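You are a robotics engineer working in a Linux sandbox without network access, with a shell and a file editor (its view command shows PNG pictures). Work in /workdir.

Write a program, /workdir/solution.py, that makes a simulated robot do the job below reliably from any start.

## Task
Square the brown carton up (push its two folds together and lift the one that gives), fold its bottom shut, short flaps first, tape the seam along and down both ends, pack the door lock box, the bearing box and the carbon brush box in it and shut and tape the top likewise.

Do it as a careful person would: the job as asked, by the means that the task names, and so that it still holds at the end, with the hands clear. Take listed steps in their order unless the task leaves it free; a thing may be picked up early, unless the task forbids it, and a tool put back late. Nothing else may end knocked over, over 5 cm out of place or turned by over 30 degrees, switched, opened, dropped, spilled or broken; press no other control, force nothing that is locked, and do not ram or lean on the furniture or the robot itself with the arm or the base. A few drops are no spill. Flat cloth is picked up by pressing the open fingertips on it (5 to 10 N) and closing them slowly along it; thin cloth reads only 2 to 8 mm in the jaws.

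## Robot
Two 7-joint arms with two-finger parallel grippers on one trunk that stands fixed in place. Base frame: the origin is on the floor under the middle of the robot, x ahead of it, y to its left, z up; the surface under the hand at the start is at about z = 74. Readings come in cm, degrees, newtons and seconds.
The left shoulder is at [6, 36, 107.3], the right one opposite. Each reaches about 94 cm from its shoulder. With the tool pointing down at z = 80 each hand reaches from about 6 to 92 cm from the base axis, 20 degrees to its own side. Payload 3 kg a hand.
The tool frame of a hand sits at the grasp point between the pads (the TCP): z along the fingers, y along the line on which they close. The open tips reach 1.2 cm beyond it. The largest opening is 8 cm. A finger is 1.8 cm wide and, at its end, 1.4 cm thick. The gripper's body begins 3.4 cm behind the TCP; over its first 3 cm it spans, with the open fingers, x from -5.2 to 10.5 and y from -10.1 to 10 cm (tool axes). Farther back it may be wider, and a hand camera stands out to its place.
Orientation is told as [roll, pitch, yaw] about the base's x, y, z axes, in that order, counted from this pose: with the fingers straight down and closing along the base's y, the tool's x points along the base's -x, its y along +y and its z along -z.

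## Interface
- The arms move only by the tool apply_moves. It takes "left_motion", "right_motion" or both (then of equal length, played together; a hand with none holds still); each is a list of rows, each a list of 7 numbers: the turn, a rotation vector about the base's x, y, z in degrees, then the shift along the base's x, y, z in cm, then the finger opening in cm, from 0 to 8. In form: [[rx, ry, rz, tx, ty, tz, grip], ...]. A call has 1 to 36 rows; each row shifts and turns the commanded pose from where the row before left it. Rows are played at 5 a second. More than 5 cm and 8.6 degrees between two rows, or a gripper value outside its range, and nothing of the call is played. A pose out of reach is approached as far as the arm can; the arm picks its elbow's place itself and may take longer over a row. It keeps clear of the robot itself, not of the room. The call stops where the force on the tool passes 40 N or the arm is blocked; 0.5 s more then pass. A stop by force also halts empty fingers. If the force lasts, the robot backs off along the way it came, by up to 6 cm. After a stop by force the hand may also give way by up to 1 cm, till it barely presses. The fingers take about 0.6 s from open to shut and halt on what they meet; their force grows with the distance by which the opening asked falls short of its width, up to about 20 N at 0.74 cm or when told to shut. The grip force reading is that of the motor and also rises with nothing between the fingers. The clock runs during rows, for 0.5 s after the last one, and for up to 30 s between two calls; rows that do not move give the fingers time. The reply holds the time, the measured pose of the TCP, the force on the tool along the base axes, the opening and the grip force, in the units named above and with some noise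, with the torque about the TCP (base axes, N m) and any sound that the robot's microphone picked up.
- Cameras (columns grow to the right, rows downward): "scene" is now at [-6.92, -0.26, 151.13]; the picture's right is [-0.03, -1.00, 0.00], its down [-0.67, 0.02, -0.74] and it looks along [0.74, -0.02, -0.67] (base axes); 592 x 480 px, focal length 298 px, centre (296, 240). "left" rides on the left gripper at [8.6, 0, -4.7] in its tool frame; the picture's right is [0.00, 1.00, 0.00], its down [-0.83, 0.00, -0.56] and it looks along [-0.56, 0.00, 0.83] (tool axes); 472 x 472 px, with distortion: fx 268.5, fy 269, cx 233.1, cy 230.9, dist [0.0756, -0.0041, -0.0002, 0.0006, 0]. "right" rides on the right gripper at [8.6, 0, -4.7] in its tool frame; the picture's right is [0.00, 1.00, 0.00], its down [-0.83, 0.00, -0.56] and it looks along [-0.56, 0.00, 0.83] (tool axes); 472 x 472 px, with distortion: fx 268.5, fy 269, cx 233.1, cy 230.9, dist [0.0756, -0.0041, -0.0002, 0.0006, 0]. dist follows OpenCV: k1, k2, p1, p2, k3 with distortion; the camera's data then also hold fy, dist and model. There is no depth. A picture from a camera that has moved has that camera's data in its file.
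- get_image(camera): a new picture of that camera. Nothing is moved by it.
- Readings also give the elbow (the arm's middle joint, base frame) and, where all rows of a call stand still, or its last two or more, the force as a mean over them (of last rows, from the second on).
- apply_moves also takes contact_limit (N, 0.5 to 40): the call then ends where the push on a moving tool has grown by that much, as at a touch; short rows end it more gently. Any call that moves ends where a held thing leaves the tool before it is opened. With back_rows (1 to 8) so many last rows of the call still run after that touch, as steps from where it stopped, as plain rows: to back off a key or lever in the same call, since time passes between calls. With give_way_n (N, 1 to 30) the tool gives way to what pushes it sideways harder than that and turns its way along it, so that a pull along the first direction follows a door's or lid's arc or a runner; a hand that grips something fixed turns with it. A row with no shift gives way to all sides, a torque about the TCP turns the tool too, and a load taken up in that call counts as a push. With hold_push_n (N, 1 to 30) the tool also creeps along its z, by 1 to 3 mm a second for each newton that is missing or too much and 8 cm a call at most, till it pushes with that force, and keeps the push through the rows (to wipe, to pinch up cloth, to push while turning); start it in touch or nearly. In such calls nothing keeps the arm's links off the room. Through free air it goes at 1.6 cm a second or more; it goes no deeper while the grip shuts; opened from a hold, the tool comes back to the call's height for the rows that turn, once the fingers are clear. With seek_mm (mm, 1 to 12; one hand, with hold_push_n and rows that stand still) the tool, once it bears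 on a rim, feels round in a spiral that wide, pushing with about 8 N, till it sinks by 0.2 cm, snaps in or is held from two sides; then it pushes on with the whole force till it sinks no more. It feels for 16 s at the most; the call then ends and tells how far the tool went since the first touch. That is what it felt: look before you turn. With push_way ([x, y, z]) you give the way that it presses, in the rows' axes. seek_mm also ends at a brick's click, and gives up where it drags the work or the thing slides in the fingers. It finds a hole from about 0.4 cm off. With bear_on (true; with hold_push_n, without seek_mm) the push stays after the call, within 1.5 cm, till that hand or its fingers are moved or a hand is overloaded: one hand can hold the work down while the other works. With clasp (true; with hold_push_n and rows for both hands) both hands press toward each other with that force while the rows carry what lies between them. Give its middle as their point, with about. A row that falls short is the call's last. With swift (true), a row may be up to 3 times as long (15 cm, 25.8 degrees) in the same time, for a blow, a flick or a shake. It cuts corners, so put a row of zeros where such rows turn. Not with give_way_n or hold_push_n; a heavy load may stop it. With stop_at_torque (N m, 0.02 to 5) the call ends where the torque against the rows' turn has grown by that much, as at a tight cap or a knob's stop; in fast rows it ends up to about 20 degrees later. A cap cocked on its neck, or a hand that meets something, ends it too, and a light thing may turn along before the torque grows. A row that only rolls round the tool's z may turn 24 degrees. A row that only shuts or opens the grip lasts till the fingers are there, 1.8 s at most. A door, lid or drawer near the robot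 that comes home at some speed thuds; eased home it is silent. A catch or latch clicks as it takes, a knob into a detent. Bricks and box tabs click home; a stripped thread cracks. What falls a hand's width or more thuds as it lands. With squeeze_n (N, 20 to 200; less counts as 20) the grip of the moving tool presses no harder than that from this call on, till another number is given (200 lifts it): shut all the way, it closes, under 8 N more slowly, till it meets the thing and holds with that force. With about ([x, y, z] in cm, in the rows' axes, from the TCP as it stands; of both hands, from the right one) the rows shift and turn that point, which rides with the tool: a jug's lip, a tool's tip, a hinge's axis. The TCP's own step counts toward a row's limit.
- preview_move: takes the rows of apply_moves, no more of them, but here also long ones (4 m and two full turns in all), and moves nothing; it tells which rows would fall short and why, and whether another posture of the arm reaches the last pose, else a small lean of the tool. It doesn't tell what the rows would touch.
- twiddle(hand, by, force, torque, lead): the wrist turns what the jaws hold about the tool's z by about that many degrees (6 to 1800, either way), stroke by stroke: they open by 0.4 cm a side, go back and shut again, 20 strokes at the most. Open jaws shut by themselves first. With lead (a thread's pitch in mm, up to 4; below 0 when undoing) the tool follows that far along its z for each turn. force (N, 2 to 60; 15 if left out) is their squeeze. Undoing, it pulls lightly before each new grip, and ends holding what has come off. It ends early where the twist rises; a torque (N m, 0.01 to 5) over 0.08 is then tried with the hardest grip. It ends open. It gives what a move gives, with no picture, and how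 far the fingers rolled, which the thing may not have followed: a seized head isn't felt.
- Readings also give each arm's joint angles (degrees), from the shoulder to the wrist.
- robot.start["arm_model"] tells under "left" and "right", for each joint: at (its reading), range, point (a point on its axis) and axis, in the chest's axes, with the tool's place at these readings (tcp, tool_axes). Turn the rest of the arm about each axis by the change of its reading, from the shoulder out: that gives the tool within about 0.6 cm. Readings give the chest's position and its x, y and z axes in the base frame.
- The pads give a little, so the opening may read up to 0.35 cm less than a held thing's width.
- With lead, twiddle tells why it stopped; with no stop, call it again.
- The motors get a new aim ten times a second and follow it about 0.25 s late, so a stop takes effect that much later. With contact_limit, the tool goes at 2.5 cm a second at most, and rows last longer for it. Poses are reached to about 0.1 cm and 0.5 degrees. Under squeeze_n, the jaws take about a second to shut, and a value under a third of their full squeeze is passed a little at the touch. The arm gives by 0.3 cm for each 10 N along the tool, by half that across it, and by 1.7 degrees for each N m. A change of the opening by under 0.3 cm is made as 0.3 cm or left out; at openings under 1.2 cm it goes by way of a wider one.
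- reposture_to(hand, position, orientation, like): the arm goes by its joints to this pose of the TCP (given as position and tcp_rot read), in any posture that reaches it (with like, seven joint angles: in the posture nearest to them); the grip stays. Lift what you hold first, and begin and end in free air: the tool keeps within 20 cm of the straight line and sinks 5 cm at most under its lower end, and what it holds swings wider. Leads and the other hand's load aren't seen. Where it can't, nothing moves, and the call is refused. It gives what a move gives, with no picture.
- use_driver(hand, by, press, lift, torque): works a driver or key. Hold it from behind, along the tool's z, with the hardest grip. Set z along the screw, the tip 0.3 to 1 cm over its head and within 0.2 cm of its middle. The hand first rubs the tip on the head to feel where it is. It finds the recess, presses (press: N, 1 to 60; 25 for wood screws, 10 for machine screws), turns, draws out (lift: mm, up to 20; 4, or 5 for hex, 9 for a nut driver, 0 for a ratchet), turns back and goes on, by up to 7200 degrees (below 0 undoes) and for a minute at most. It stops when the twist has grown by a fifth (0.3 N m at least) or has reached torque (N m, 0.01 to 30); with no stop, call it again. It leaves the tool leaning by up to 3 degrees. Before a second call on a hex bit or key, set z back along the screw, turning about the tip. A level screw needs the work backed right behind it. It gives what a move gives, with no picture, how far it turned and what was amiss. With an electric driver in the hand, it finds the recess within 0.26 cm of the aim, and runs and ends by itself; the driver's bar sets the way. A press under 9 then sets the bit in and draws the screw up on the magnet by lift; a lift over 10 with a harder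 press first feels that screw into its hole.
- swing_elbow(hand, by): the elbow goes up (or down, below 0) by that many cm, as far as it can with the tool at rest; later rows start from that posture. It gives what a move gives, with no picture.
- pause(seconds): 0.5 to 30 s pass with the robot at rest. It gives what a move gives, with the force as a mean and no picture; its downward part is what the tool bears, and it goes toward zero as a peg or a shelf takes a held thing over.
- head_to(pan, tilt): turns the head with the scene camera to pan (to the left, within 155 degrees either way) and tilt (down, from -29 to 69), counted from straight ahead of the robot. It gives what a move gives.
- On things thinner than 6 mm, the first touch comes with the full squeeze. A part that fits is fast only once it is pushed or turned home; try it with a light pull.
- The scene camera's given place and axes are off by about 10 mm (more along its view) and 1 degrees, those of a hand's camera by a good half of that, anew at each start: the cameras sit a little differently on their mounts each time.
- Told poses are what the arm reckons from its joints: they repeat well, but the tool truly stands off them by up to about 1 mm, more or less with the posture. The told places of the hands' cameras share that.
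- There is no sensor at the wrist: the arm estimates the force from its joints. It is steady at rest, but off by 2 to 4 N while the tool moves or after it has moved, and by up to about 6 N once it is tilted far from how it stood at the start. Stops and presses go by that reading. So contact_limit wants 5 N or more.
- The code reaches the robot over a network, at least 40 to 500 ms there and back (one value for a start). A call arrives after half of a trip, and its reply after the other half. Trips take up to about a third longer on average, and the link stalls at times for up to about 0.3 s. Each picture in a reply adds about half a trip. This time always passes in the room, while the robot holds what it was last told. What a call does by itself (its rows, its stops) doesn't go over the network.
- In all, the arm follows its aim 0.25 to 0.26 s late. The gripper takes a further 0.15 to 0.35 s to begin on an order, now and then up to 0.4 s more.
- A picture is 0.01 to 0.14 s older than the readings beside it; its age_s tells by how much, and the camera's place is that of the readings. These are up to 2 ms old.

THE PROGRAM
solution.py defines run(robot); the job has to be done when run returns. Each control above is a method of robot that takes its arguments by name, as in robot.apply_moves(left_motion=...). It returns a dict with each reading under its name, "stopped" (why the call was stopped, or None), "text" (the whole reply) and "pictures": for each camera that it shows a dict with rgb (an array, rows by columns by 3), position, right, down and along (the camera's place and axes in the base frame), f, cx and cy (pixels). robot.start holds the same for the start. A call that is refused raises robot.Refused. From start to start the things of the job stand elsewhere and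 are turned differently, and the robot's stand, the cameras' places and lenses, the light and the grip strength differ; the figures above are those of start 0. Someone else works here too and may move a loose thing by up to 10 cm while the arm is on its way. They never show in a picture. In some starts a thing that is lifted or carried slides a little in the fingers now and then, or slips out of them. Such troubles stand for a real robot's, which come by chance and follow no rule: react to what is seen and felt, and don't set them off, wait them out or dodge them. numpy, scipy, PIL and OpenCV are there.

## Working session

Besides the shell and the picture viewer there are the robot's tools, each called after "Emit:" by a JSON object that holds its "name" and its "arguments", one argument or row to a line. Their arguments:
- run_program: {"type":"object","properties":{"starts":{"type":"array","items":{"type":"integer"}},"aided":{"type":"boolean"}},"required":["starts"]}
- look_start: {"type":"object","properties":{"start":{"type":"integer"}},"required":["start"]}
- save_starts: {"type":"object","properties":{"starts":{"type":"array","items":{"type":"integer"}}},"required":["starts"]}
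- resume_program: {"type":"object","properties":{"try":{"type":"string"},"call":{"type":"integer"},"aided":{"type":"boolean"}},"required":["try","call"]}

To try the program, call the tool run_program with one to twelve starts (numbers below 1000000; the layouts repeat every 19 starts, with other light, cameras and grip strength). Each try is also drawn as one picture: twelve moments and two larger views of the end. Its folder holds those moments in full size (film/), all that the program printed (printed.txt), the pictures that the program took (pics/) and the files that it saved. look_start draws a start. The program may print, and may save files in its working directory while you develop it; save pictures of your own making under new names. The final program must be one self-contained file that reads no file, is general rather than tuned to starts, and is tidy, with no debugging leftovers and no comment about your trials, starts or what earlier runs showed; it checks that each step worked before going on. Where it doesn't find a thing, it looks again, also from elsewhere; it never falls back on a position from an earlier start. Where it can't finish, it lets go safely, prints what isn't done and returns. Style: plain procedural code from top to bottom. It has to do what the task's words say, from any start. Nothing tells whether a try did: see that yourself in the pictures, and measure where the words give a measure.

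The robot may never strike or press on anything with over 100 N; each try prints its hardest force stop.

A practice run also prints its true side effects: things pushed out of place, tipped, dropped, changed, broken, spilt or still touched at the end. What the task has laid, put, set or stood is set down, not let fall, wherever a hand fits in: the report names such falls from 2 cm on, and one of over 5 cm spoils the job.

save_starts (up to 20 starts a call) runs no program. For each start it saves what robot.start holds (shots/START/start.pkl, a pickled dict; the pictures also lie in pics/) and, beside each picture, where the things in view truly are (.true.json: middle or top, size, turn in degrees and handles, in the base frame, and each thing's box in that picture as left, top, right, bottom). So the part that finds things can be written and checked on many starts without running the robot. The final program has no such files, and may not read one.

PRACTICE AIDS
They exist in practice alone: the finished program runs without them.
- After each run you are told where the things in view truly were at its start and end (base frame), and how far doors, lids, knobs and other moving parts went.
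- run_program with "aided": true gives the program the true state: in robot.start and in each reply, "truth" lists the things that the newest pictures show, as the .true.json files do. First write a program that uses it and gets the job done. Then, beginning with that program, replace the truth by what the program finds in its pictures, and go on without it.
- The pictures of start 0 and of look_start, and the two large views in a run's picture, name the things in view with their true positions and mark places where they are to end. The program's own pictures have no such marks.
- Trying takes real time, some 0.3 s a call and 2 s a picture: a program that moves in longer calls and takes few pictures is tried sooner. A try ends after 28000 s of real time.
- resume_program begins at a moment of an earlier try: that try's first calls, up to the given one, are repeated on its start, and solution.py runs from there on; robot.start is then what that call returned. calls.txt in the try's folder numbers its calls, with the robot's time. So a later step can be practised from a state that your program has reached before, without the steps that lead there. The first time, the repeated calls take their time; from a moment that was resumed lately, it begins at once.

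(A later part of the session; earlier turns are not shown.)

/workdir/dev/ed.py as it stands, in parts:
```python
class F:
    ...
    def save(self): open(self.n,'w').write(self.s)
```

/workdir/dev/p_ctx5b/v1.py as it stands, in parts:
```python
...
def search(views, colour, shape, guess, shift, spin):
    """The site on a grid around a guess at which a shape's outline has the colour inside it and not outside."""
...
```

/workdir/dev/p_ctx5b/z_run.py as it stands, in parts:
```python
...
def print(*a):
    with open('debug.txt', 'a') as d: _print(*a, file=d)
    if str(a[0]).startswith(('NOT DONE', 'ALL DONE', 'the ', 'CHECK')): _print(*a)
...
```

```bash
cd /workdir; sed -n 140,367p runs/074_start143/debug.txt | cut -c1-150 | grep -v "^      c" | cut -c1-110
```

```text
# 5 tape the bottom call 124 t 276.8
  see fit carton [64.2 -6.2] -0.2 share 0.70 [ 0  0 -1 -2  3] moved [ 0.1 -0. ]  
  see find tape gun [ 74.4 -60.1] 26.1 share 0.94 [] moved [-0.2 -0.1]  
  see find tape gun [ 74.3 -60.3] 26.7 share 0.48 [] moved [-0.3 -0.2]  
  see still_at tape gun [ 74.1 -60.6] 25.9 share 0.79 [] moved [-0.3 -0.5]  
  seat tape gun 0.67 0.98
  seat tape gun 0.684 0.993
far wall t320 | l [57.5, -6.4, 92.8] F[0, 0, 17] w6.84 q[29, 24, 12, 114, -76, 30, 104] | r [76.0, -5.3, 106.3
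touch 1.5234670290027168
third t333 | l [57.5, -6.3, 92.8] F[-1, -1, 17] w7.01 q[29, 24, 12, 114, -76, 30, 104] | r [62.7, -5.2, 110.4]
beside t340 | l [63.3, -0.1, 92.8] F[-2, -2, 17] w7.99 q[14, 29, 13, 108, 65, 41, -116] | r [62.6, -5.2, 110.4
corner t350 | l [63.3, -0.1, 92.8] F[-2, -3, 17] w7.99 q[14, 29, 13, 108, 65, 41, -116] | r [36.0, -5.2, 100.0
in t352 | l [63.4, -0.1, 92.8] F[-1, -3, 17] w7.99 q[14, 29, 13, 108, 65, 41, -116] | r [37.6, -5.2, 99.9] F[-
near wall t354 | l [63.4, -0.1, 92.8] F[-1, -3, 18] w7.99 q[14, 29, 13, 108, 65, 41, -116] | r [37.8, -5.1, 97
cut t359 | l [63.4, -0.1, 92.7] F[-1, -3, 18] w7.99 q[14, 29, 13, 108, 65, 41, -116] | r [44.1, -5.2, 103.2] F
  see fit carton [64.2 -6.1] 0.0 share 0.98 [  0   0 -10  -8   3] moved [-0.   0.1]  
  see fit carton [64.1 -6.1] 0.1 share 0.92 [0 0 5 3 3] moved [-0.   0.1]  
tape [64. 65. 62. 61. 62. 59. 57. 57. 58. 55. 23. 25.  3.]
  see fit carton [64.2 -6.1] -0.3 share 0.68 [ 0  0 -7 -8  3] moved [ 0.  -0.1]  
  see find tape gun [ 74.8 -59.9] 26.2 share 0.93 [] moved [0.4 0.2]  
  see find tape gun [ 78.6 -58.5] 25.5 share 0.37 [] moved [4.2 1.6]  
  see still_at tape gun [ 74.6 -60.4] 26.0 share 0.89 [] moved [-0.3 -0.5]  
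  seat tape gun 0.68 0.994
  seat tape gun 0.684 0.993
far wall t427 | l [57.6, -6.2, 92.8] F[-2, -1, 17] w7.01 q[24, 25, 18, 114, -78, 32, 104] | r [76.1, -5.3, 106
touch 1.553467029002718
third t440 | l [57.6, -6.2, 92.8] F[0, -1, 17] w7.01 q[24, 25, 18, 114, -78, 32, 105] | r [62.5, -5.1, 110.4] 
beside t447 | l [63.3, -0.1, 92.7] F[-2, 0, 18] w7.99 q[9, 29, 18, 108, 62, 40, -115] | r [62.4, -5.1, 110.4] 
corner t458 | l [63.3, -0.1, 92.7] F[-1, -1, 18] w7.99 q[9, 29, 18, 108, 62, 40, -115] | r [35.9, -5.2, 100.0]
in t460 | l [63.3, -0.1, 92.7] F[0, -1, 17] w7.99 q[9, 29, 18, 108, 62, 40, -115] | r [37.4, -5.1, 99.9] F[0, 
near wall t462 | l [63.4, -0.1, 92.7] F[0, -1, 18] w7.99 q[9, 29, 18, 108, 62, 40, -115] | r [37.8, -5.2, 97.1
cut t467 | l [63.3, -0.1, 92.8] F[-1, 0, 19] w7.99 q[9, 29, 18, 108, 62, 40, -115] | r [44.8, -5.2, 103.6] F[1
  see fit carton [64.2 -6. ] 0.1 share 0.98 [  0   0 -10  -8   3] moved [-0.   0.1]  
  see fit carton [64.2 -6. ] 0.2 share 0.92 [0 0 5 3 3] moved [-0.   0.1]  
tape [63. 63. 62. 64. 60. 58. 56. 58. 59. 59. 20. 27.  4.]
  see fit carton [64.2 -6.1] -0.2 share 0.68 [ 0  0 -7 -9  3] moved [ 0. -0.]  
  see find tape gun [ 75.1 -59.9] 26.6 share 0.89 [] moved [ 0.3 -0. ]  
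  see find tape gun [ 78.8 -58.5] 25.5 share 0.33 [] moved [4.  1.4]  
  see still_at tape gun [ 74.8 -60.4] 26.4 share 0.89 [] moved [-0.3 -0.5]  
  seat tape gun 0.683 0.998
  seat tape gun 0.685 0.992
far wall t532 | l [57.6, -6.2, 92.8] F[-1, 0, 19] w7.01 q[20, 26, 22, 114, -80, 33, 105] | r [76.7, -5.3, 106.
touch 1.333467029002719
third t545 | l [57.6, -6.2, 92.8] F[-2, -1, 18] w7.01 q[20, 26, 22, 114, -80, 33, 105] | r [62.6, -5.2, 110.2]
beside t552 | l [63.3, -0.0, 92.8] F[-1, -1, 18] w7.97 q[6, 30, 22, 109, 60, 38, -114] | r [62.6, -5.1, 110.2]
corner t563 | l [63.3, -0.0, 92.8] F[-1, -1, 19] w7.99 q[6, 30, 22, 109, 60, 38, -114] | r [36.0, -5.1, 99.9] 
in t564 | l [63.3, -0.0, 92.8] F[-1, -1, 19] w7.99 q[6, 30, 22, 109, 60, 38, -114] | r [37.6, -5.1, 99.9] F[-2
near wall t566 | l [63.3, -0.0, 92.8] F[-1, -2, 19] w7.99 q[6, 30, 22, 109, 60, 38, -114] | r [37.9, -5.1, 97.
cut t571 | l [63.3, -0.0, 92.8] F[-1, -1, 18] w7.99 q[6, 30, 22, 109, 60, 38, -114] | r [44.0, -5.1, 103.1] F[
  see fit carton [64.2 -6. ] 0.2 share 0.97 [  0   0 -11  -9   3] moved [-0.   0.1]  
  see fit carton [64.2 -6. ] 0.2 share 0.91 [0 0 5 3 3] moved [-0.   0.1]  
tape [64. 64. 63. 62. 60. 57. 54. 55. 56. 60. 21. 28.  5.]
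  see fit carton [64.2 -6.1] -0.3 share 0.67 [ 0  0 -7 -8  2] moved [ 0.1 -0.1]  
  see find tape gun [ 75.2 -59.9] 27.4 share 0.90 [] moved [0.1 0. ]  
  see find tape gun [ 78.9 -58.4] 26.5 share 0.37 [] moved [3.8 1.5]  
  see still_at tape gun [ 74.9 -60.4] 27.3 share 0.79 [] moved [-0.3 -0.5]  
  seat tape gun 0.681 0.997
  seat tape gun 0.683 0.995
far wall t636 | l [57.6, -6.2, 92.8] F[-2, 0, 17] w6.98 q[18, 26, 26, 114, -81, 34, 105] | r [76.8, -5.2, 106.
touch 1.3934670290027213
third t649 | l [57.6, -6.2, 92.8] F[1, 0, 17] w7.01 q[18, 26, 25, 114, -81, 34, 106] | r [62.7, -5.2, 110.3] F
beside t657 | l [63.3, 0.1, 92.8] F[-1, -2, 16] w7.99 q[3, 30, 25, 109, 59, 38, -114] | r [62.7, -5.1, 110.3] 
corner t667 | l [63.3, 0.1, 92.8] F[-2, -1, 18] w7.99 q[3, 30, 25, 109, 59, 38, -114] | r [36.1, -5.1, 99.8] F
in t669 | l [63.3, 0.1, 92.8] F[-1, -2, 17] w7.99 q[3, 30, 25, 109, 59, 38, -114] | r [37.7, -5.1, 99.8] F[-1,
near wall t671 | l [63.3, 0.1, 92.8] F[-1, -2, 17] w7.99 q[3, 30, 25, 109, 59, 38, -114] | r [38.0, -5.1, 96.9
cut t676 | l [63.3, 0.1, 92.8] F[-1, -1, 17] w7.99 q[3, 30, 25, 109, 59, 38, -114] | r [45.0, -5.1, 103.5] F[2
  see fit carton [64.2 -6. ] 0.3 share 0.97 [  0   0 -10  -9   3] moved [-0.   0.1]  
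  see fit carton [64.2 -6. ] 0.3 share 0.91 [0 0 5 3 3] moved [-0.   0.1]  
tape [63. 63. 64. 63. 63. 59. 59. 57. 58. 59. 57. 55. 53.]
# 6 turn the carton over call 318 t 701.5
```

```bash
cd /workdir; cat dev/p/v2.py; grep -n "" runs/074_start143/debug.txt | sed -n 160,200p | cut -c1-230
```

```text
# ---------------------------------------------------------------- finding things

def survey():
    """Look over the table from several sides, find all things and choose the spot to work on."""
    shapes = {'carton': flat_shape(), 'tape gun': gun_shape(), **{name: box_shape(size) for name, size in BOXES.items()}}
    areas = {'carton': (SIDE, site_at(72, -15, 0), 18, 50), 'tape gun': (['right'], site_at(76, -55, 10), 20, 55),
             **{name: (['left'], site_at(73, 14, 0), 26, 90) for name in BOXES}}
    for wider in (0, 8, 16):
        views = []
        for heading, distance, lean in ((-55, 42, 15), (-15, 34, 25), (45, 42, 15), (-5, 52, 5)):
            aims = [[74, side * (25 + wider / 2) - 15, TABLE] for side in (1, -1)]
            travel(*[gaze(aim, heading, distance, lean) for aim in aims], height=98)
            views += [picture(hand) for hand in SIDE]
        state['mount'] = {hand: np.zeros(6) for hand in SIDE}
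        state['table tint'] = {hand: table_tint([view for view in views if view['hand'] == hand]) for hand in SIDE}
        views_of = {name: [view for view in views if view['hand'] in area[0]][-4:] for name, area in areas.items()}
        sites = {name: search(views_of[name], name, shapes[name], middle, shift + wider, spin + 2 * wider)
                 for name, (_, middle, shift, spin) in areas.items()}
        sites = {name: locate(views_of[name], name, lambda: shapes[name], site, 0, 0)[0] for name, site in sites.items()}
        calibrate(views, [(name, shapes[name], site) for name, site in sites.items()])
        fits = {name: [locate([view], name, lambda: shapes[name], site, 0, 0) for view in views_of[name]]
                for name, site in sites.items()}
        found = {name: max(fits[name], key=lambda fit: fit[1]) for name in sites}
        missing = [name for name, fit in found.items() if fit[1] < 0.6]
        if not missing:
            break
    else:
        raise Trouble('not found: ' + ', '.join(missing))
    elbows_up(*SIDE)
    state['edge'], state['left edge'] = table_edges(views)
    state['carton'], state['gun'] = found['carton'][0], found['tape gun'][0]
    state['on table'] = {name: (found[name][0], size) for name, size in BOXES.items()}
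    state['on table']['carton'] = ((point_on(state['carton'], [0, -7, 0]), state['carton'][1]), (24.3, 34))
    beside_gun = point_on(state['gun'], [[7, 9.5, 0], [-12, 2, 0], [19, -2, 0]])[:, 1].max() + 33
    state['spot'] = site_at(np.clip(70, state['edge'] + 10, state['edge'] + 12.5),
                            max(beside_gun, min(-6, state['left edge'] - 44)), 0)


def on_table(points, margin):
    return points[:, 0].min() > state['edge'] + margin and points[:, 1].max() < state['left edge'] - margin


def find(hand, name, shapes, guess, distance, spin):
    """Look at a thing where it was last. If it is not seen there, look from farther off and from other sides.

    Gives its site and which of the shapes it has, the first being the likeliest.
    """
    for aside, farther in ((0, 0), (0, 6), (-30, 12), (30, 12), (0, 18), (0, 3)):
        middle = point_on(guess, shapes[0].mean(axis=(0, 1)))
        travel(**{hand: gaze_from_shoulder(hand, middle, distance + farther, aside)}, height=distance + 64)
        views = [picture(hand)]
        fits = [locate(views, name, lambda: shape, guess, 13 + farther, spin) for shape in shapes]
        best = max(range(len(shapes)), key=lambda k: fits[k][1] + 0.06 * (k == 0))
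        site, share, _ = fits[best]
        if share > 0.68 and apart(site, guess) < 12:
            return site, best
        if share > 0.45:
            guess = site
    raise Trouble('the %s is not to be seen' % name)


def still_at(hand, name, shape, site, least=0.5):
    """A last look from where the hand hovers. A site that was doubted and then found again is trusted."""
    found, share, _ = locate([picture(hand)], name, lambda: shape, site, 0, 0)
    doubted = state.pop('doubted', BASE)
    if (share > least and apart(found, site) < 0.8) or apart(doubted, site) < 0.4:
        return True
    state['doubted'] = site
    return False


def find_box(name):
    """Its site and its size as it lies, on whichever face that is."""
    site, size = state['on table'][name]
    sizes = [(*sorted(np.delete(size, up), reverse=True), size[up]) for up in (2, 1, 0)]
    site, which = find('left', name, [box_shape(size) for size in sizes], site, 28, 90)
    state['on table'][name] = site, sizes[which]
    return state['on table'][name]


def find_gun():
    """Its site and whether it lies with the hub up."""
    (place, yaw), which = find('right', 'tape gun', [gun_shape(True), gun_shape(False)], state['gun'], 34, 180)
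    state['gun'] = place, wrap(yaw)
    return state['gun'], which == 0


def find_roll():
    """The site of the gun's roll of tape, and whether the gun stands on it."""
    views = []
    for aside in (-30, 30):
        travel(right=gaze_from_shoulder('right', state['gun'][0] + Z * (TABLE + 3), 46, aside), height=98)
        views.append(picture('right'))
    turns = turn_about(X, 90), turn_about(Y, -50), turn_about(Y, 20)
    fits = [locate(views, 'tape', lambda: roll_shape(turn), state['gun'], 24, 180) for turn in turns]
    best = max(range(len(fits)), key=lambda k: fits[k][1])
    site, share, _ = fits[best]
    if share < 0.3 or gap_to(site[0], state['carton'], (2 * LONG, 2 * SHORT)) < 1:
        raise Trouble('the roll of tape is not to be seen')
    state['gun'] = site
    return site, best > 0


def find_flat():
    state['carton'], _ = find('right', 'carton', [flat_shape()], state['carton'], 42, 40)
    return state['carton']


def find_carton(*forms, hands=SIDE, least=0.7):
    """Find the squared carton and tell which form it has: its rim, the leans of its short and long flaps, its turn."""
    def fit(rim, short, long, turn):
        def shape_of(*gives):
            return carton_shape(rim, np.add([short, short, long, long], gives[:4]), turn, gives[4])

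        site, share, gives = locate(views, 'carton', shape_of, state['carton'], 12, 15 + 3 * farther, (6, 6, 6, 6, 3))
        return share - max(0, np.abs(gives).max() - 12) / 50, site

    for heading, farther in ((55, 0), (40, 5), (70, 10)):
        middle = state['carton'][0] + Z * (max(forms[0][0], 84) - 4)
        travel(**{hand: gaze(middle, -heading * SIDE[hand], 45 + farther, 12) for hand in hands})
        elbows_up(*hands)
        views = state['views'] = [picture(hand) for hand in hands]
        (score, site), form = max(((fit(*form), form) for form in forms), key=lambda pair: pair[0][0])
        if score > least:
            state['carton'], state['form'] = site, form
            return form
    raise Trouble('the carton is not seen in the shape that it should have')


def box_is_packed(name, site):
    view = picture('left')
    mouth = point_on(site, [[[a * SHORT, b * LONG, TOP_RIM] for a, b in ((1, 1), (1, -1), (-1, -1), (-1, 1))]])
    return (likeness(view, name) * cover(view, mouth))[:FINGER_ROW].sum() > 600


def held_pixels(hand, name):
    """Where a held thing shows in front of the fingers. The gun's handle is so near that it is partly black."""
    view = picture(hand)
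    if name in BOXES:
        return likeness(dict(view, tint=view['tint'][:FINGER_ROW + 45, 100:-100]), name) > 0.5
    red = view['tint'][..., 0] - state['table tint'][hand][0] > 0.5
    return (red | (view['rgb'].max(axis=2) < 25))[:FINGER_ROW]


def has_slid(hand, name):
    """Whether a held thing has moved in the hand's picture since the last look."""
    before = state['as gripped']
    now = state['as gripped'] = held_pixels(hand, name)
    print('  seat', name, before.mean().round(3), ((now & before).sum() / (now | before).sum()).round(3))
    return (now & before).sum() < (0.75 if name in BOXES else 0.9) * (now | before).sum()


def tape_holds(rim):
    """Whether the carton is shut, with tape on both sides of the seam all along and down the near end."""
    travel(right=gaze([-LONG, 0, rim - 3], 10, 24, 32), site=state['carton'], height=rim + 12)
    end_view = picture('right')
    find_carton((rim, 90, 90, ALONG), (rim, 88, 38, ALONG))
    site, views = state['carton'], state['views'] + [end_view]
    line = [[x, 0, rim + 0.2] for x in range(-9, 10, 2)] + [[-LONG - 0.2, 0, rim - depth] for depth in (1, 2, 3)]
    on, beside = (point_on(site, [line + Y * y, line - Y * y]) for y in (0.9, 4.5))
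    contrasts = np.nan_to_num([np.linalg.norm(tint_at(view, on) - tint_at(view, beside), axis=2) for view in views])
    print('tape', np.round(contrasts.max(axis=0).min(axis=0) * 100))
    return contrasts.max(axis=0).min() > 0.18
160:  seat tape gun 0.684 0.993
161:      c145 apply t313.7 | l [57.5, -6.4, 92.8] F[1, 1, 17] w6.84 | r [78.9, -5.3, 104.8] F[2, 3, 1] w2.21  
162:      c146 apply t315.9 | l [57.5, -6.4, 92.8] F[0, 1, 17] w6.84 | r [76.8, -5.4, 106.3] F[6, 2, -1] w2.28  
163:      c147 apply t317.0 | l [57.5, -6.4, 92.8] F[0, 0, 17] w6.84 | r [78.8, -5.3, 104.8] F[2, 2, 1] w2.21  
164:      c148 apply t319.5 | l [57.5, -6.4, 92.8] F[0, 0, 17] w6.84 | r [76.0, -5.3, 106.3] F[6, 2, 0] w2.35 rip 
165:far wall t320 | l [57.5, -6.4, 92.8] F[0, 0, 17] w6.84 q[29, 24, 12, 114, -76, 30, 104] | r [76.0, -5.3, 106.3] F[6, 2, 0] w2.35 q[-14, 43, 35, 84, 66, 60, 59] rip
166:      c149 apply t323.4 | l [57.5, -6.4, 92.8] F[0, 1, 17] w6.86 | r [73.6, -5.3, 112.1] F[2, 2, 0] w2.21 rip 
167:      c150 apply t326.0 | l [57.5, -6.4, 92.8] F[0, 1, 1] w7.01 | r [73.6, -5.3, 111.2] F[3, 1, 5] w2.21 rip stopped in row 10 (right hand): the force on the tool changed by as much as was asked; the commanded pose now lies on
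168:touch 1.5234670290027168
169:      c151 apply t327.1 | l [57.5, -6.4, 92.8] F[-1, -1, 18] w7.01 | r [73.6, -5.3, 111.2] F[3, 2, 4] w2.21  
170:      c152 apply t332.7 | l [57.5, -6.3, 92.8] F[-1, -1, 17] w7.01 | r [62.7, -5.2, 110.4] F[5, 1, 11] w2.21 rip, rip, rip 
171:third t333 | l [57.5, -6.3, 92.8] F[-1, -1, 17] w7.01 q[29, 24, 12, 114, -76, 30, 104] | r [62.7, -5.2, 110.4] F[5, 1, 11] w2.21 q[-26, 15, 44, 117, 87, 60, 26] rip, rip, rip
172:      c153 apply t337.8 | l [63.4, -0.1, 94.9] F[2, -2, 0] w7.99 | r [62.6, -5.2, 110.4] F[3, 2, 12] w2.21  
173:      c154 apply t339.6 | l [63.3, -0.1, 92.8] F[-2, -2, 17] w7.99 | r [62.6, -5.2, 110.4] F[4, 2, 10] w2.21  
174:beside t340 | l [63.3, -0.1, 92.8] F[-2, -2, 17] w7.99 q[14, 29, 13, 108, 65, 41, -116] | r [62.6, -5.2, 110.4] F[4, 2, 10] w2.21 q[-26, 15, 44, 117, 87, 60, 26] 
175:      c155 apply t347.6 | l [63.3, -0.1, 92.8] F[-2, -3, 18] w7.99 | r [40.0, -5.2, 105.6] F[3, 3, 1] w2.21 rip, rip, rip, rip 
176:      c156 apply t350.5 | l [63.3, -0.1, 92.8] F[-2, -3, 17] w7.99 | r [36.0, -5.2, 100.0] F[4, 3, 2] w2.21  
177:corner t350 | l [63.3, -0.1, 92.8] F[-2, -3, 17] w7.99 q[14, 29, 13, 108, 65, 41, -116] | r [36.0, -5.2, 100.0] F[4, 3, 2] w2.21 q[-21, -22, 51, 168, 129, 81, -37] rip, rip, rip, rip
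178:      c157 apply t351.9 | l [63.4, -0.1, 92.8] F[-1, -3, 17] w7.99 | r [37.6, -5.2, 99.9] F[-1, 2, 1] w2.28  
179:in t352 | l [63.4, -0.1, 92.8] F[-1, -3, 17] w7.99 q[14, 29, 13, 108, 65, 41, -116] | r [37.6, -5.2, 99.9] F[-1, 2, 1] w2.28 q[-24, -18, 51, 165, 127, 80, -38] 
180:      c158 apply t353.8 | l [63.4, -0.1, 92.8] F[-1, -3, 18] w7.99 | r [37.8, -5.1, 97.1] F[0, 2, 1] w2.33  
181:near wall t354 | l [63.4, -0.1, 92.8] F[-1, -3, 18] w7.99 q[14, 29, 13, 108, 65, 41, -116] | r [37.8, -5.1, 97.1] F[0, 2, 1] w2.33 q[-27, -8, 53, 163, 125, 77, -46] 
182:      c159 apply t355.9 | l [63.4, -0.1, 92.7] F[-1, -3, 18] w7.99 | r [41.5, -5.2, 101.5] F[2, 3, 0] w2.33  
183:      c160 apply t357.5 | l [63.4, -0.1, 92.7] F[-1, -3, 17] w7.99 | r [42.4, -5.2, 102.1] F[2, 3, 1] w2.33  
184:      c161 apply t358.4 | l [63.4, -0.1, 92.7] F[-1, -3, 18] w7.99 | r [43.2, -5.2, 102.7] F[3, 2, 1] w2.33  
185:      c162 apply t359.2 | l [63.4, -0.1, 92.7] F[-1, -3, 18] w7.99 | r [44.1, -5.2, 103.2] F[3, 2, 1] w2.33 snap 
186:cut t359 | l [63.4, -0.1, 92.7] F[-1, -3, 18] w7.99 q[14, 29, 13, 108, 65, 41, -116] | r [44.1, -5.2, 103.2] F[3, 2, 1] w2.33 q[-28, -13, 49, 153, 113, 74, -5] snap
187:      c163 apply t361.1 | l [63.4, -0.1, 92.7] F[0, -4, 17] w7.99 | r [38.8, -5.2, 102.4] F[4, 3, 0] w2.3  
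188:      c164 apply t363.1 | l [63.4, -0.1, 92.7] F[1, -3, 18] w7.99 | r [38.6, -27.1, 109.9] F[2, 2, 2] w2.3  
189:      c165 apply t365.0 | l [63.3, 8.2, 102.8] F[2, -2, -1] w7.99 | r [38.7, -27.1, 109.9] F[3, 2, 0] w2.3  
190:      c166 apply t370.4 | l [63.3, 8.1, 102.8] F[2, -2, -1] w7.99 | r [74.6, -60.2, 80.6] F[1, 1, -5] w2.23  
191:      c167 apply t373.5 | l [63.3, 8.1, 102.8] F[2, -2, -1] w7.99 | r [74.6, -60.2, 76.1] F[1, 1, -1] w2.21  
192:      c168 apply t377.1 | l [63.3, 8.1, 102.8] F[2, -2, -1] w7.99 | r [74.5, -60.2, 87.9] F[-1, 0, -1] w4.99  
193:      c169 apply t381.8 | l [63.3, 8.2, 102.8] F[2, -2, 0] w7.99 | r [44.2, -7.8, 102.2] F[1, 0, 0] w7.99  
194:      c171 apply t385.1 | l [54.4, 7.8, 120.8] F[0, -1, -1] w7.99 | r [54.4, -20.2, 120.7] F[2, 0, 0] w7.99  
195:  see fit carton [64.2 -6.1] 0.0 share 0.98 [  0   0 -10  -8   3] moved [-0.   0.1]  
196:  see fit carton [64.1 -6.1] 0.1 share 0.92 [0 0 5 3 3] moved [-0.   0.1]  
197:tape [64. 65. 62. 61. 62. 59. 57. 57. 58. 55. 23. 25.  3.]
198:      c174 apply t389.2 | l [57.5, -6.1, 102.0] F[0, 1, 0] w7.01 | r [54.4, -20.2, 120.8] F[0, 0, 1] w7.99  
199:      c175 apply t393.2 | l [57.6, -6.2, 92.8] F[-1, 0, 16] w7.01 | r [54.4, -20.2, 120.8] F[0, 0, 1] w7.99  
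200:      c176 apply t394.7 | l [57.6, -6.2, 92.8] F[-1, 0, 16] w7.01 | r [54.4, -20.0, 120.8] F[0, 1, 0] w7.99  
```

```bash
cd /workdir; cat dev/wall.py; ls runs/074_start143/pics | grep png | tr '\n' ' '
```

```text
import vt,sys,glob; from vt import *
vt.load('a_head.py','v1.py'); globals().update(vars(vt))
ims=[];lab=[]
for d in sys.argv[1:]:
    for e in log(d):
        if e['tag'].startswith('picture tape_holds') or e['tag'].startswith('tape_holds'):
            state.update(e['state']); v=view_of(e); rim=state['form'][0]
            ys,zs=np.arange(5,-5,-1/18),np.arange(-10.8,1,1/18)[::-1]
            P=point_on(state['carton'],np.stack(np.broadcast_arrays(-LONG-0.18,ys[None],rim+0.2+zs[:,None]),-1))
            uv=project(v,P).astype(np.float32); im=cv2.remap(v['rgb'],uv[...,0],uv[...,1],cv2.INTER_CUBIC)
            im=np.clip(im*(130/np.median(im[...,0])),0,255).astype(np.uint8)
            for k in range(11): im[18+18*k,:12 if k%5==0 else 6]=255
            ims.append(im);lab.append(d[9:]+' %d'%rim)
sheet(ims,8,labels=lab)
000_left.png 000_right.png 000_scene.png 002_left.png 003_right.png 006_left.png 007_right.png 009_left.png 010_right.png 013_left.png 014_right.png 017_left.png 019_left.png 024_left.png 027_left.png 034_left.png 036_left.png 039_left.png 041_left.png 046_left.png 048_left.png 055_left.png 066_left.png 069_left.png 073_left.png 076_left.png 084_right.png 092_right.png 095_left.png 114_left.png 115_right.png 127_left.png 128_right.png 136_left.png 137_right.png 145_left.png 146_right.png 153_left.png 154_right.png 159_right.png 161_right.png 163_right.png 169_right.png 171_right.png 176_right.png 206_right.png 208_left.png 209_right.png 213_right.png 216_right.png 218_right.png 223_right.png 225_right.png 231_right.png 260_right.png 262_left.png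 263_right.png 268_right.png 270_right.png 272_right.png 277_right.png 279_right.png 285_right.png 311_right.png 313_left.png 314_right.png 318_right.png 320_right.png 322_right.png 327_right.png 329_right.png 335_right.png 361_right.png 364_left.png 365_right.png 375_left.png 376_right.png 387_left.png 388_right.png 394_left.png 395_right.png 403_left.png 404_right.png 410_left.png 411_right.png 414_left.png 417_left.png 421_left.png 423_left.png 428_left.png 430_left.png 432_left.png 436_left.png 438_left.png 444_left.png 446_left.png 448_left.png 452_left.png 454_left.png 458_left.png 460_left.png 462_left.png 466_left.png 468_left.png 474_left.png 476_left.png 477_right.png 483_left.png 484_right.png 490_left.png 491_right.png 500_left.png 501_right.png 507_left.png 508_right.png 515_left.png 516_right.png 520_right.png 522_right.png 524_right.png 529_right.png 531_right.png 536_right.png 561_right.png 565_left.png 566_right.png 568_right.png 
```

```bash
cd /workdir/dev; python wall.py ../runs/074_start*; python - <<'E'
from PIL import Image
ims=[Image.open('/workdir/runs/074_start143/pics/%s_right.png'%n) for n in ('206','260','311','361')]
W=Image.new('RGB',(944,944))
for i,im in enumerate(ims): W.paste(im,(472*(i%2),472*(i//2)))
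W.save('/tmp/a.png')
E
```

```text
(no output)
```

View /tmp/m.png

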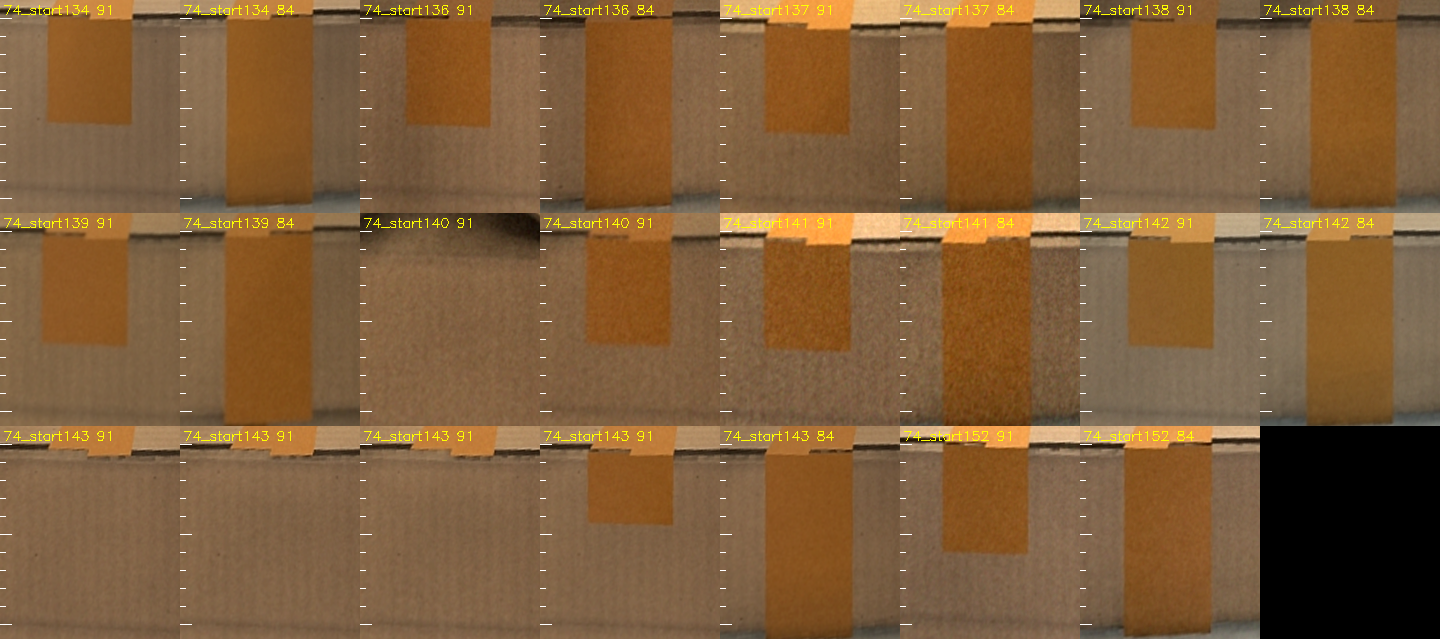

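View /tmp/a.png

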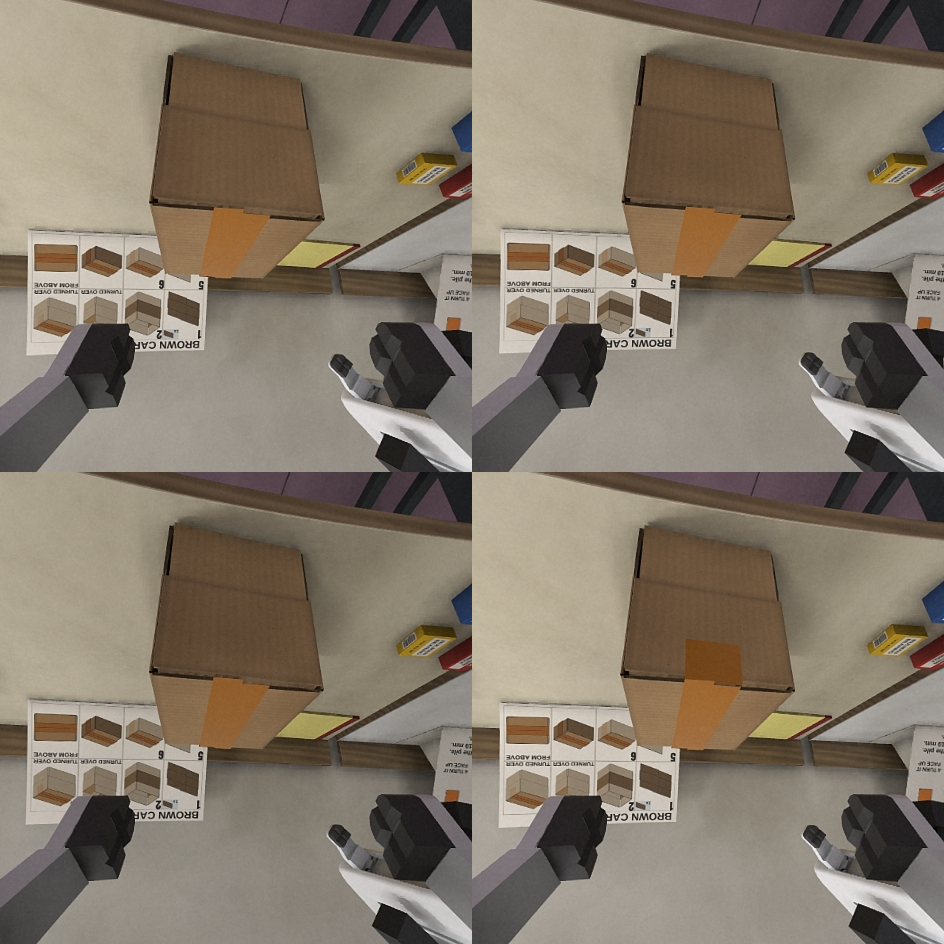

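```bash
cd /workdir; python - <<'E'
import glob,re
import numpy as np
for d in sorted(glob.glob('runs/07[2-4]*_start*/debug.txt')):
    t=open(d).read().splitlines()
    idx=[i for i,l in enumerate(t) if l.startswith('far wall')]
    for i in idx:
        out=[d[5:17]]
        def get(tag):
            for l in t[i:i+45]:
                if l.startswith(tag+' t') or (tag in('touch','tape') and l.startswith(tag)): return l
        def r(l):
            if not l: return None
            m=re.search(r'\| r \[([^\]]*)\] F\[([^\]]*)\] w([\d.]+) q\[([^\]]*)\] ?(.*)',l)
            return np.array(eval(m.group(1))),np.array(eval(m.group(2))),float(m.group(3)),m.group(5).count('rip'),eval(m.group(4))
        fw,co,inn,nw,cut=[r(get(k)) for k in ('far wall','corner','in','near wall','cut')]
        if not cut: print(d,'incomplete'); continue
        n2=sum('apply' in l for l in t[i-5:i] if True)
        tp=get('tape')
        print(d[5:17],'z%.0f'%fw[0][2],'fw w%.2f'%fw[2],'n',n2,'touch %.2f'%float(get('touch').split()[1]),'| co w%.2f'%co[2],'in dF',(inn[1]-co[1])[[0,2]],'w%.2f'%inn[2],inn[3],'| nw dF',(nw[1]-co[1])[[0,2]],'w%.2f'%nw[2],'rip',nw[3],'| cut dz %.1f'%(cut[0][2]-nw[0][2]),'q4',co[4][3],tp[-13:] if tp else '')
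E
```

```text
073_start125 z106 fw w2.23 n 4 touch 1.33 | co w2.20 in dF [-8  0] w2.20 1 | nw dF [-7  1] w2.20 rip 1 | cut dz 6.0 q4 170  67. 68. 64.]
073_start125 z99 fw w2.23 n 4 touch 1.40 | co w2.20 in dF [-8 -1] w2.20 1 | nw dF [-7  0] w2.23 rip 1 | cut dz 5.5 q4 166  63. 59. 55.]
073_start126 z106 fw w2.22 n 4 touch 1.12 | co w2.18 in dF [-6  0] w2.18 1 | nw dF [-7  2] w2.22 rip 1 | cut dz 5.4 q4 163  62. 58. 56.]
073_start126 z99 fw w2.22 n 4 touch 1.04 | co w2.18 in dF [-7 -1] w2.18 1 | nw dF [-9  3] w2.22 rip 2 | cut dz 5.5 q4 160  68. 72. 65.]
073_start127 z106 fw w2.24 n 4 touch 1.06 | co w2.20 in dF [-9  0] w2.20 1 | nw dF [-7  0] w2.24 rip 1 | cut dz 5.9 q4 157  57. 54. 53.]
073_start127 z99 fw w2.20 n 4 touch 1.09 | co w2.20 in dF [-8  0] w2.20 1 | nw dF [-7  3] w2.24 rip 2 | cut dz 5.5 q4 155  54. 49. 49.]
073_start128 z106 fw w2.26 n 4 touch 1.17 | co w2.18 in dF [-8 -2] w2.26 1 | nw dF [-7  0] w2.29 rip 1 | cut dz 5.5 q4 169  63. 64. 62.]
073_start128 z99 fw w2.26 n 4 touch 1.31 | co w2.18 in dF [-4 -2] w2.22 1 | nw dF [-4  1] w2.26 rip 1 | cut dz 5.6 q4 165  65. 63. 63.]
073_start129 z106 fw w2.24 n 4 touch 1.13 | co w2.20 in dF [-4 -1] w2.24 1 | nw dF [-5  1] w2.28 rip 1 | cut dz 6.0 q4 168  74. 64. 66.]
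073_start129 z99 fw w2.24 n 4 touch 1.22 | co w2.20 in dF [-5  1] w2.20 1 | nw dF [-5  1] w2.24 rip 2 | cut dz 5.5 q4 164  76. 69. 71.]
073_start130 z106 fw w2.25 n 4 touch 1.26 | co w2.18 in dF [-6  0] w2.18 1 | nw dF [-7  1] w2.21 rip 1 | cut dz 6.1 q4 170  76. 72. 77.]
073_start130 z99 fw w2.23 n 4 touch 1.24 | co w2.18 in dF [-7 -1] w2.20 1 | nw dF [-8 -1] w2.23 rip 1 | cut dz 5.5 q4 166  58. 57. 61.]
073_start131 z106 fw w2.20 n 4 touch 1.16 | co w2.20 in dF [-12  -1] w2.20 1 | nw dF [-11   0] w2.24 rip 1 | cut dz 6.0 q4 158  68. 58. 54.]
073_start131 z99 fw w2.24 n 4 touch 1.11 | co w2.20 in dF [-12   0] w2.20 1 | nw dF [-9  3] w2.24 rip 1 | cut dz 5.5 q4 155  67. 60. 63.]
073_start132 z106 fw w2.21 n 4 touch 0.94 | co w2.18 in dF [-8  1] w2.18 1 | nw dF [-9  1] w2.21 rip 1 | cut dz 5.9 q4 172  72. 63. 56.]
073_start132 z99 fw w2.21 n 4 touch 0.25 | co w2.18 in dF [-13   1] w2.29 1 | nw dF [-11   1] w2.31 rip 2 | cut dz 4.7 q4 166  49. 47. 49.]
073_start133 z106 fw w2.22 n 4 touch 1.25 | co w2.19 in dF [-5  0] w2.19 1 | nw dF [-7  0] w2.19 rip 1 | cut dz 6.0 q4 164  65. 67. 55.]
073_start135 z106 fw w2.24 n 4 touch 1.32 | co w2.18 in dF [-6  1] w2.21 1 | nw dF [-7  1] w2.24 rip 1 | cut dz 6.0 q4 168  64. 68. 66.]
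073_start135 z99 fw w2.23 n 4 touch 1.16 | co w2.18 in dF [-7 -1] w2.21 1 | nw dF [-6 -1] w2.24 rip 2 | cut dz 5.0 q4 163  69. 68. 71.]
074_start134 z106 fw w2.24 n 4 touch 0.88 | co w2.18 in dF [-10   3] w2.21 1 | nw dF [-8  0] w2.24 rip 1 | cut dz 5.8 q4 170  60. 57. 56.]
074_start134 z99 fw w2.24 n 4 touch 0.89 | co w2.18 in dF [-8 -1] w2.21 1 | nw dF [-6 -1] w2.24 rip 2 | cut dz 5.3 q4 165  60. 58. 56.]
074_start136 z106 fw w2.24 n 4 touch 1.15 | co w2.18 in dF [-7  0] w2.21 1 | nw dF [-9  2] w2.21 rip 1 | cut dz 5.9 q4 173  68. 65. 63.]
074_start136 z100 fw w2.24 n 4 touch 1.09 | co w2.18 in dF [-10   1] w2.21 1 | nw dF [-9  2] w2.21 rip 1 | cut dz 5.4 q4 168  65. 59. 63.]
074_start137 z106 fw w2.25 n 4 touch 1.38 | co w2.20 in dF [-7  4] w2.24 1 | nw dF [-7  2] w2.28 rip 1 | cut dz 5.6 q4 167  55. 57. 64.]
074_start137 z99 fw w2.25 n 4 touch 1.35 | co w2.18 in dF [-4 -2] w2.20 1 | nw dF [-5 -1] w2.24 rip 1 | cut dz 5.6 q4 164  66. 66. 60.]
074_start138 z106 fw w2.22 n 4 touch 0.84 | co w2.20 in dF [-4  0] w2.24 1 | nw dF [-5 -1] w2.26 rip 1 | cut dz 5.3 q4 166  62. 59. 57.]
074_start138 z99 fw w2.24 n 4 touch 0.91 | co w2.20 in dF [-6  0] w2.24 1 | nw dF [-6  0] w2.28 rip 2 | cut dz 5.4 q4 162  66. 69. 67.]
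074_start139 z106 fw w2.25 n 4 touch 1.56 | co w2.21 in dF [-7  0] w2.23 1 | nw dF [-5 -1] w2.26 rip 2 | cut dz 6.1 q4 154  49. 50. 49.]
074_start139 z99 fw w2.26 n 4 touch 1.59 | co w2.21 in dF [-3 -2] w2.22 1 | nw dF [-4 -2] w2.28 rip 2 | cut dz 5.7 q4 154  64. 62. 61.]
074_start140 z106 fw w2.20 n 4 touch 1.17 | co w2.18 in dF [-7 -1] w2.20 1 | nw dF [-7  0] w2.22 rip 1 | cut dz 6.0 q4 168  65. 67. 71.]
074_start141 z106 fw w2.22 n 4 touch 1.16 | co w2.20 in dF [-8  1] w2.27 1 | nw dF [-4 -1] w2.31 rip 1 | cut dz 5.9 q4 168  71. 67. 72.]
074_start141 z99 fw w2.24 n 4 touch 1.13 | co w2.20 in dF [-8  0] w2.27 1 | nw dF [-6  0] w2.31 rip 2 | cut dz 5.4 q4 163  63. 64. 68.]
074_start142 z106 fw w2.22 n 4 touch 1.05 | co w2.18 in dF [-6  2] w2.26 1 | nw dF [-5  2] w2.30 rip 1 | cut dz 6.4 q4 166  66. 61. 58.]
074_start142 z99 fw w2.22 n 4 touch 1.09 | co w2.18 in dF [-6  0] w2.22 1 | nw dF [-8  1] w2.30 rip 2 | cut dz 6.0 q4 162  70. 66. 63.]
074_start143 z106 fw w2.35 n 4 touch 1.52 | co w2.21 in dF [-5 -1] w2.28 0 | nw dF [-4 -1] w2.33 rip 0 | cut dz 6.1 q4 168  23. 25.  3.]
074_start143 z106 fw w2.35 n 4 touch 1.55 | co w2.21 in dF [-2  1] w2.28 0 | nw dF [-3 -1] w2.30 rip 0 | cut dz 6.5 q4 168  20. 27.  4.]
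074_start143 z106 fw w2.28 n 4 touch 1.33 | co w2.21 in dF [-6  2] w2.26 0 | nw dF [-5  1] w2.30 rip 0 | cut dz 6.1 q4 167  21. 28.  5.]
074_start143 z106 fw w2.28 n 4 touch 1.39 | co w2.21 in dF [-2  2] w2.28 1 | nw dF [-2  2] w2.30 rip 0 | cut dz 6.6 q4 167  57. 55. 53.]
074_start143 z99 fw w2.26 n 4 touch 1.37 | co w2.21 in dF [-6  0] w2.23 1 | nw dF [-5  1] w2.30 rip 2 | cut dz 6.0 q4 164  64. 61. 59.]
074_start152 z106 fw w2.22 n 4 touch 1.11 | co w2.18 in dF [-9  2] w2.18 1 | nw dF [-7  2] w2.26 rip 1 | cut dz 5.9 q4 162  69. 71. 66.]
074_start152 z99 fw w2.22 n 4 touch 1.12 | co w2.18 in dF [-8 -1] w2.22 1 | nw dF [-7  1] w2.26 rip 2 | cut dz 5.5 q4 160  56. 57. 52.]
```

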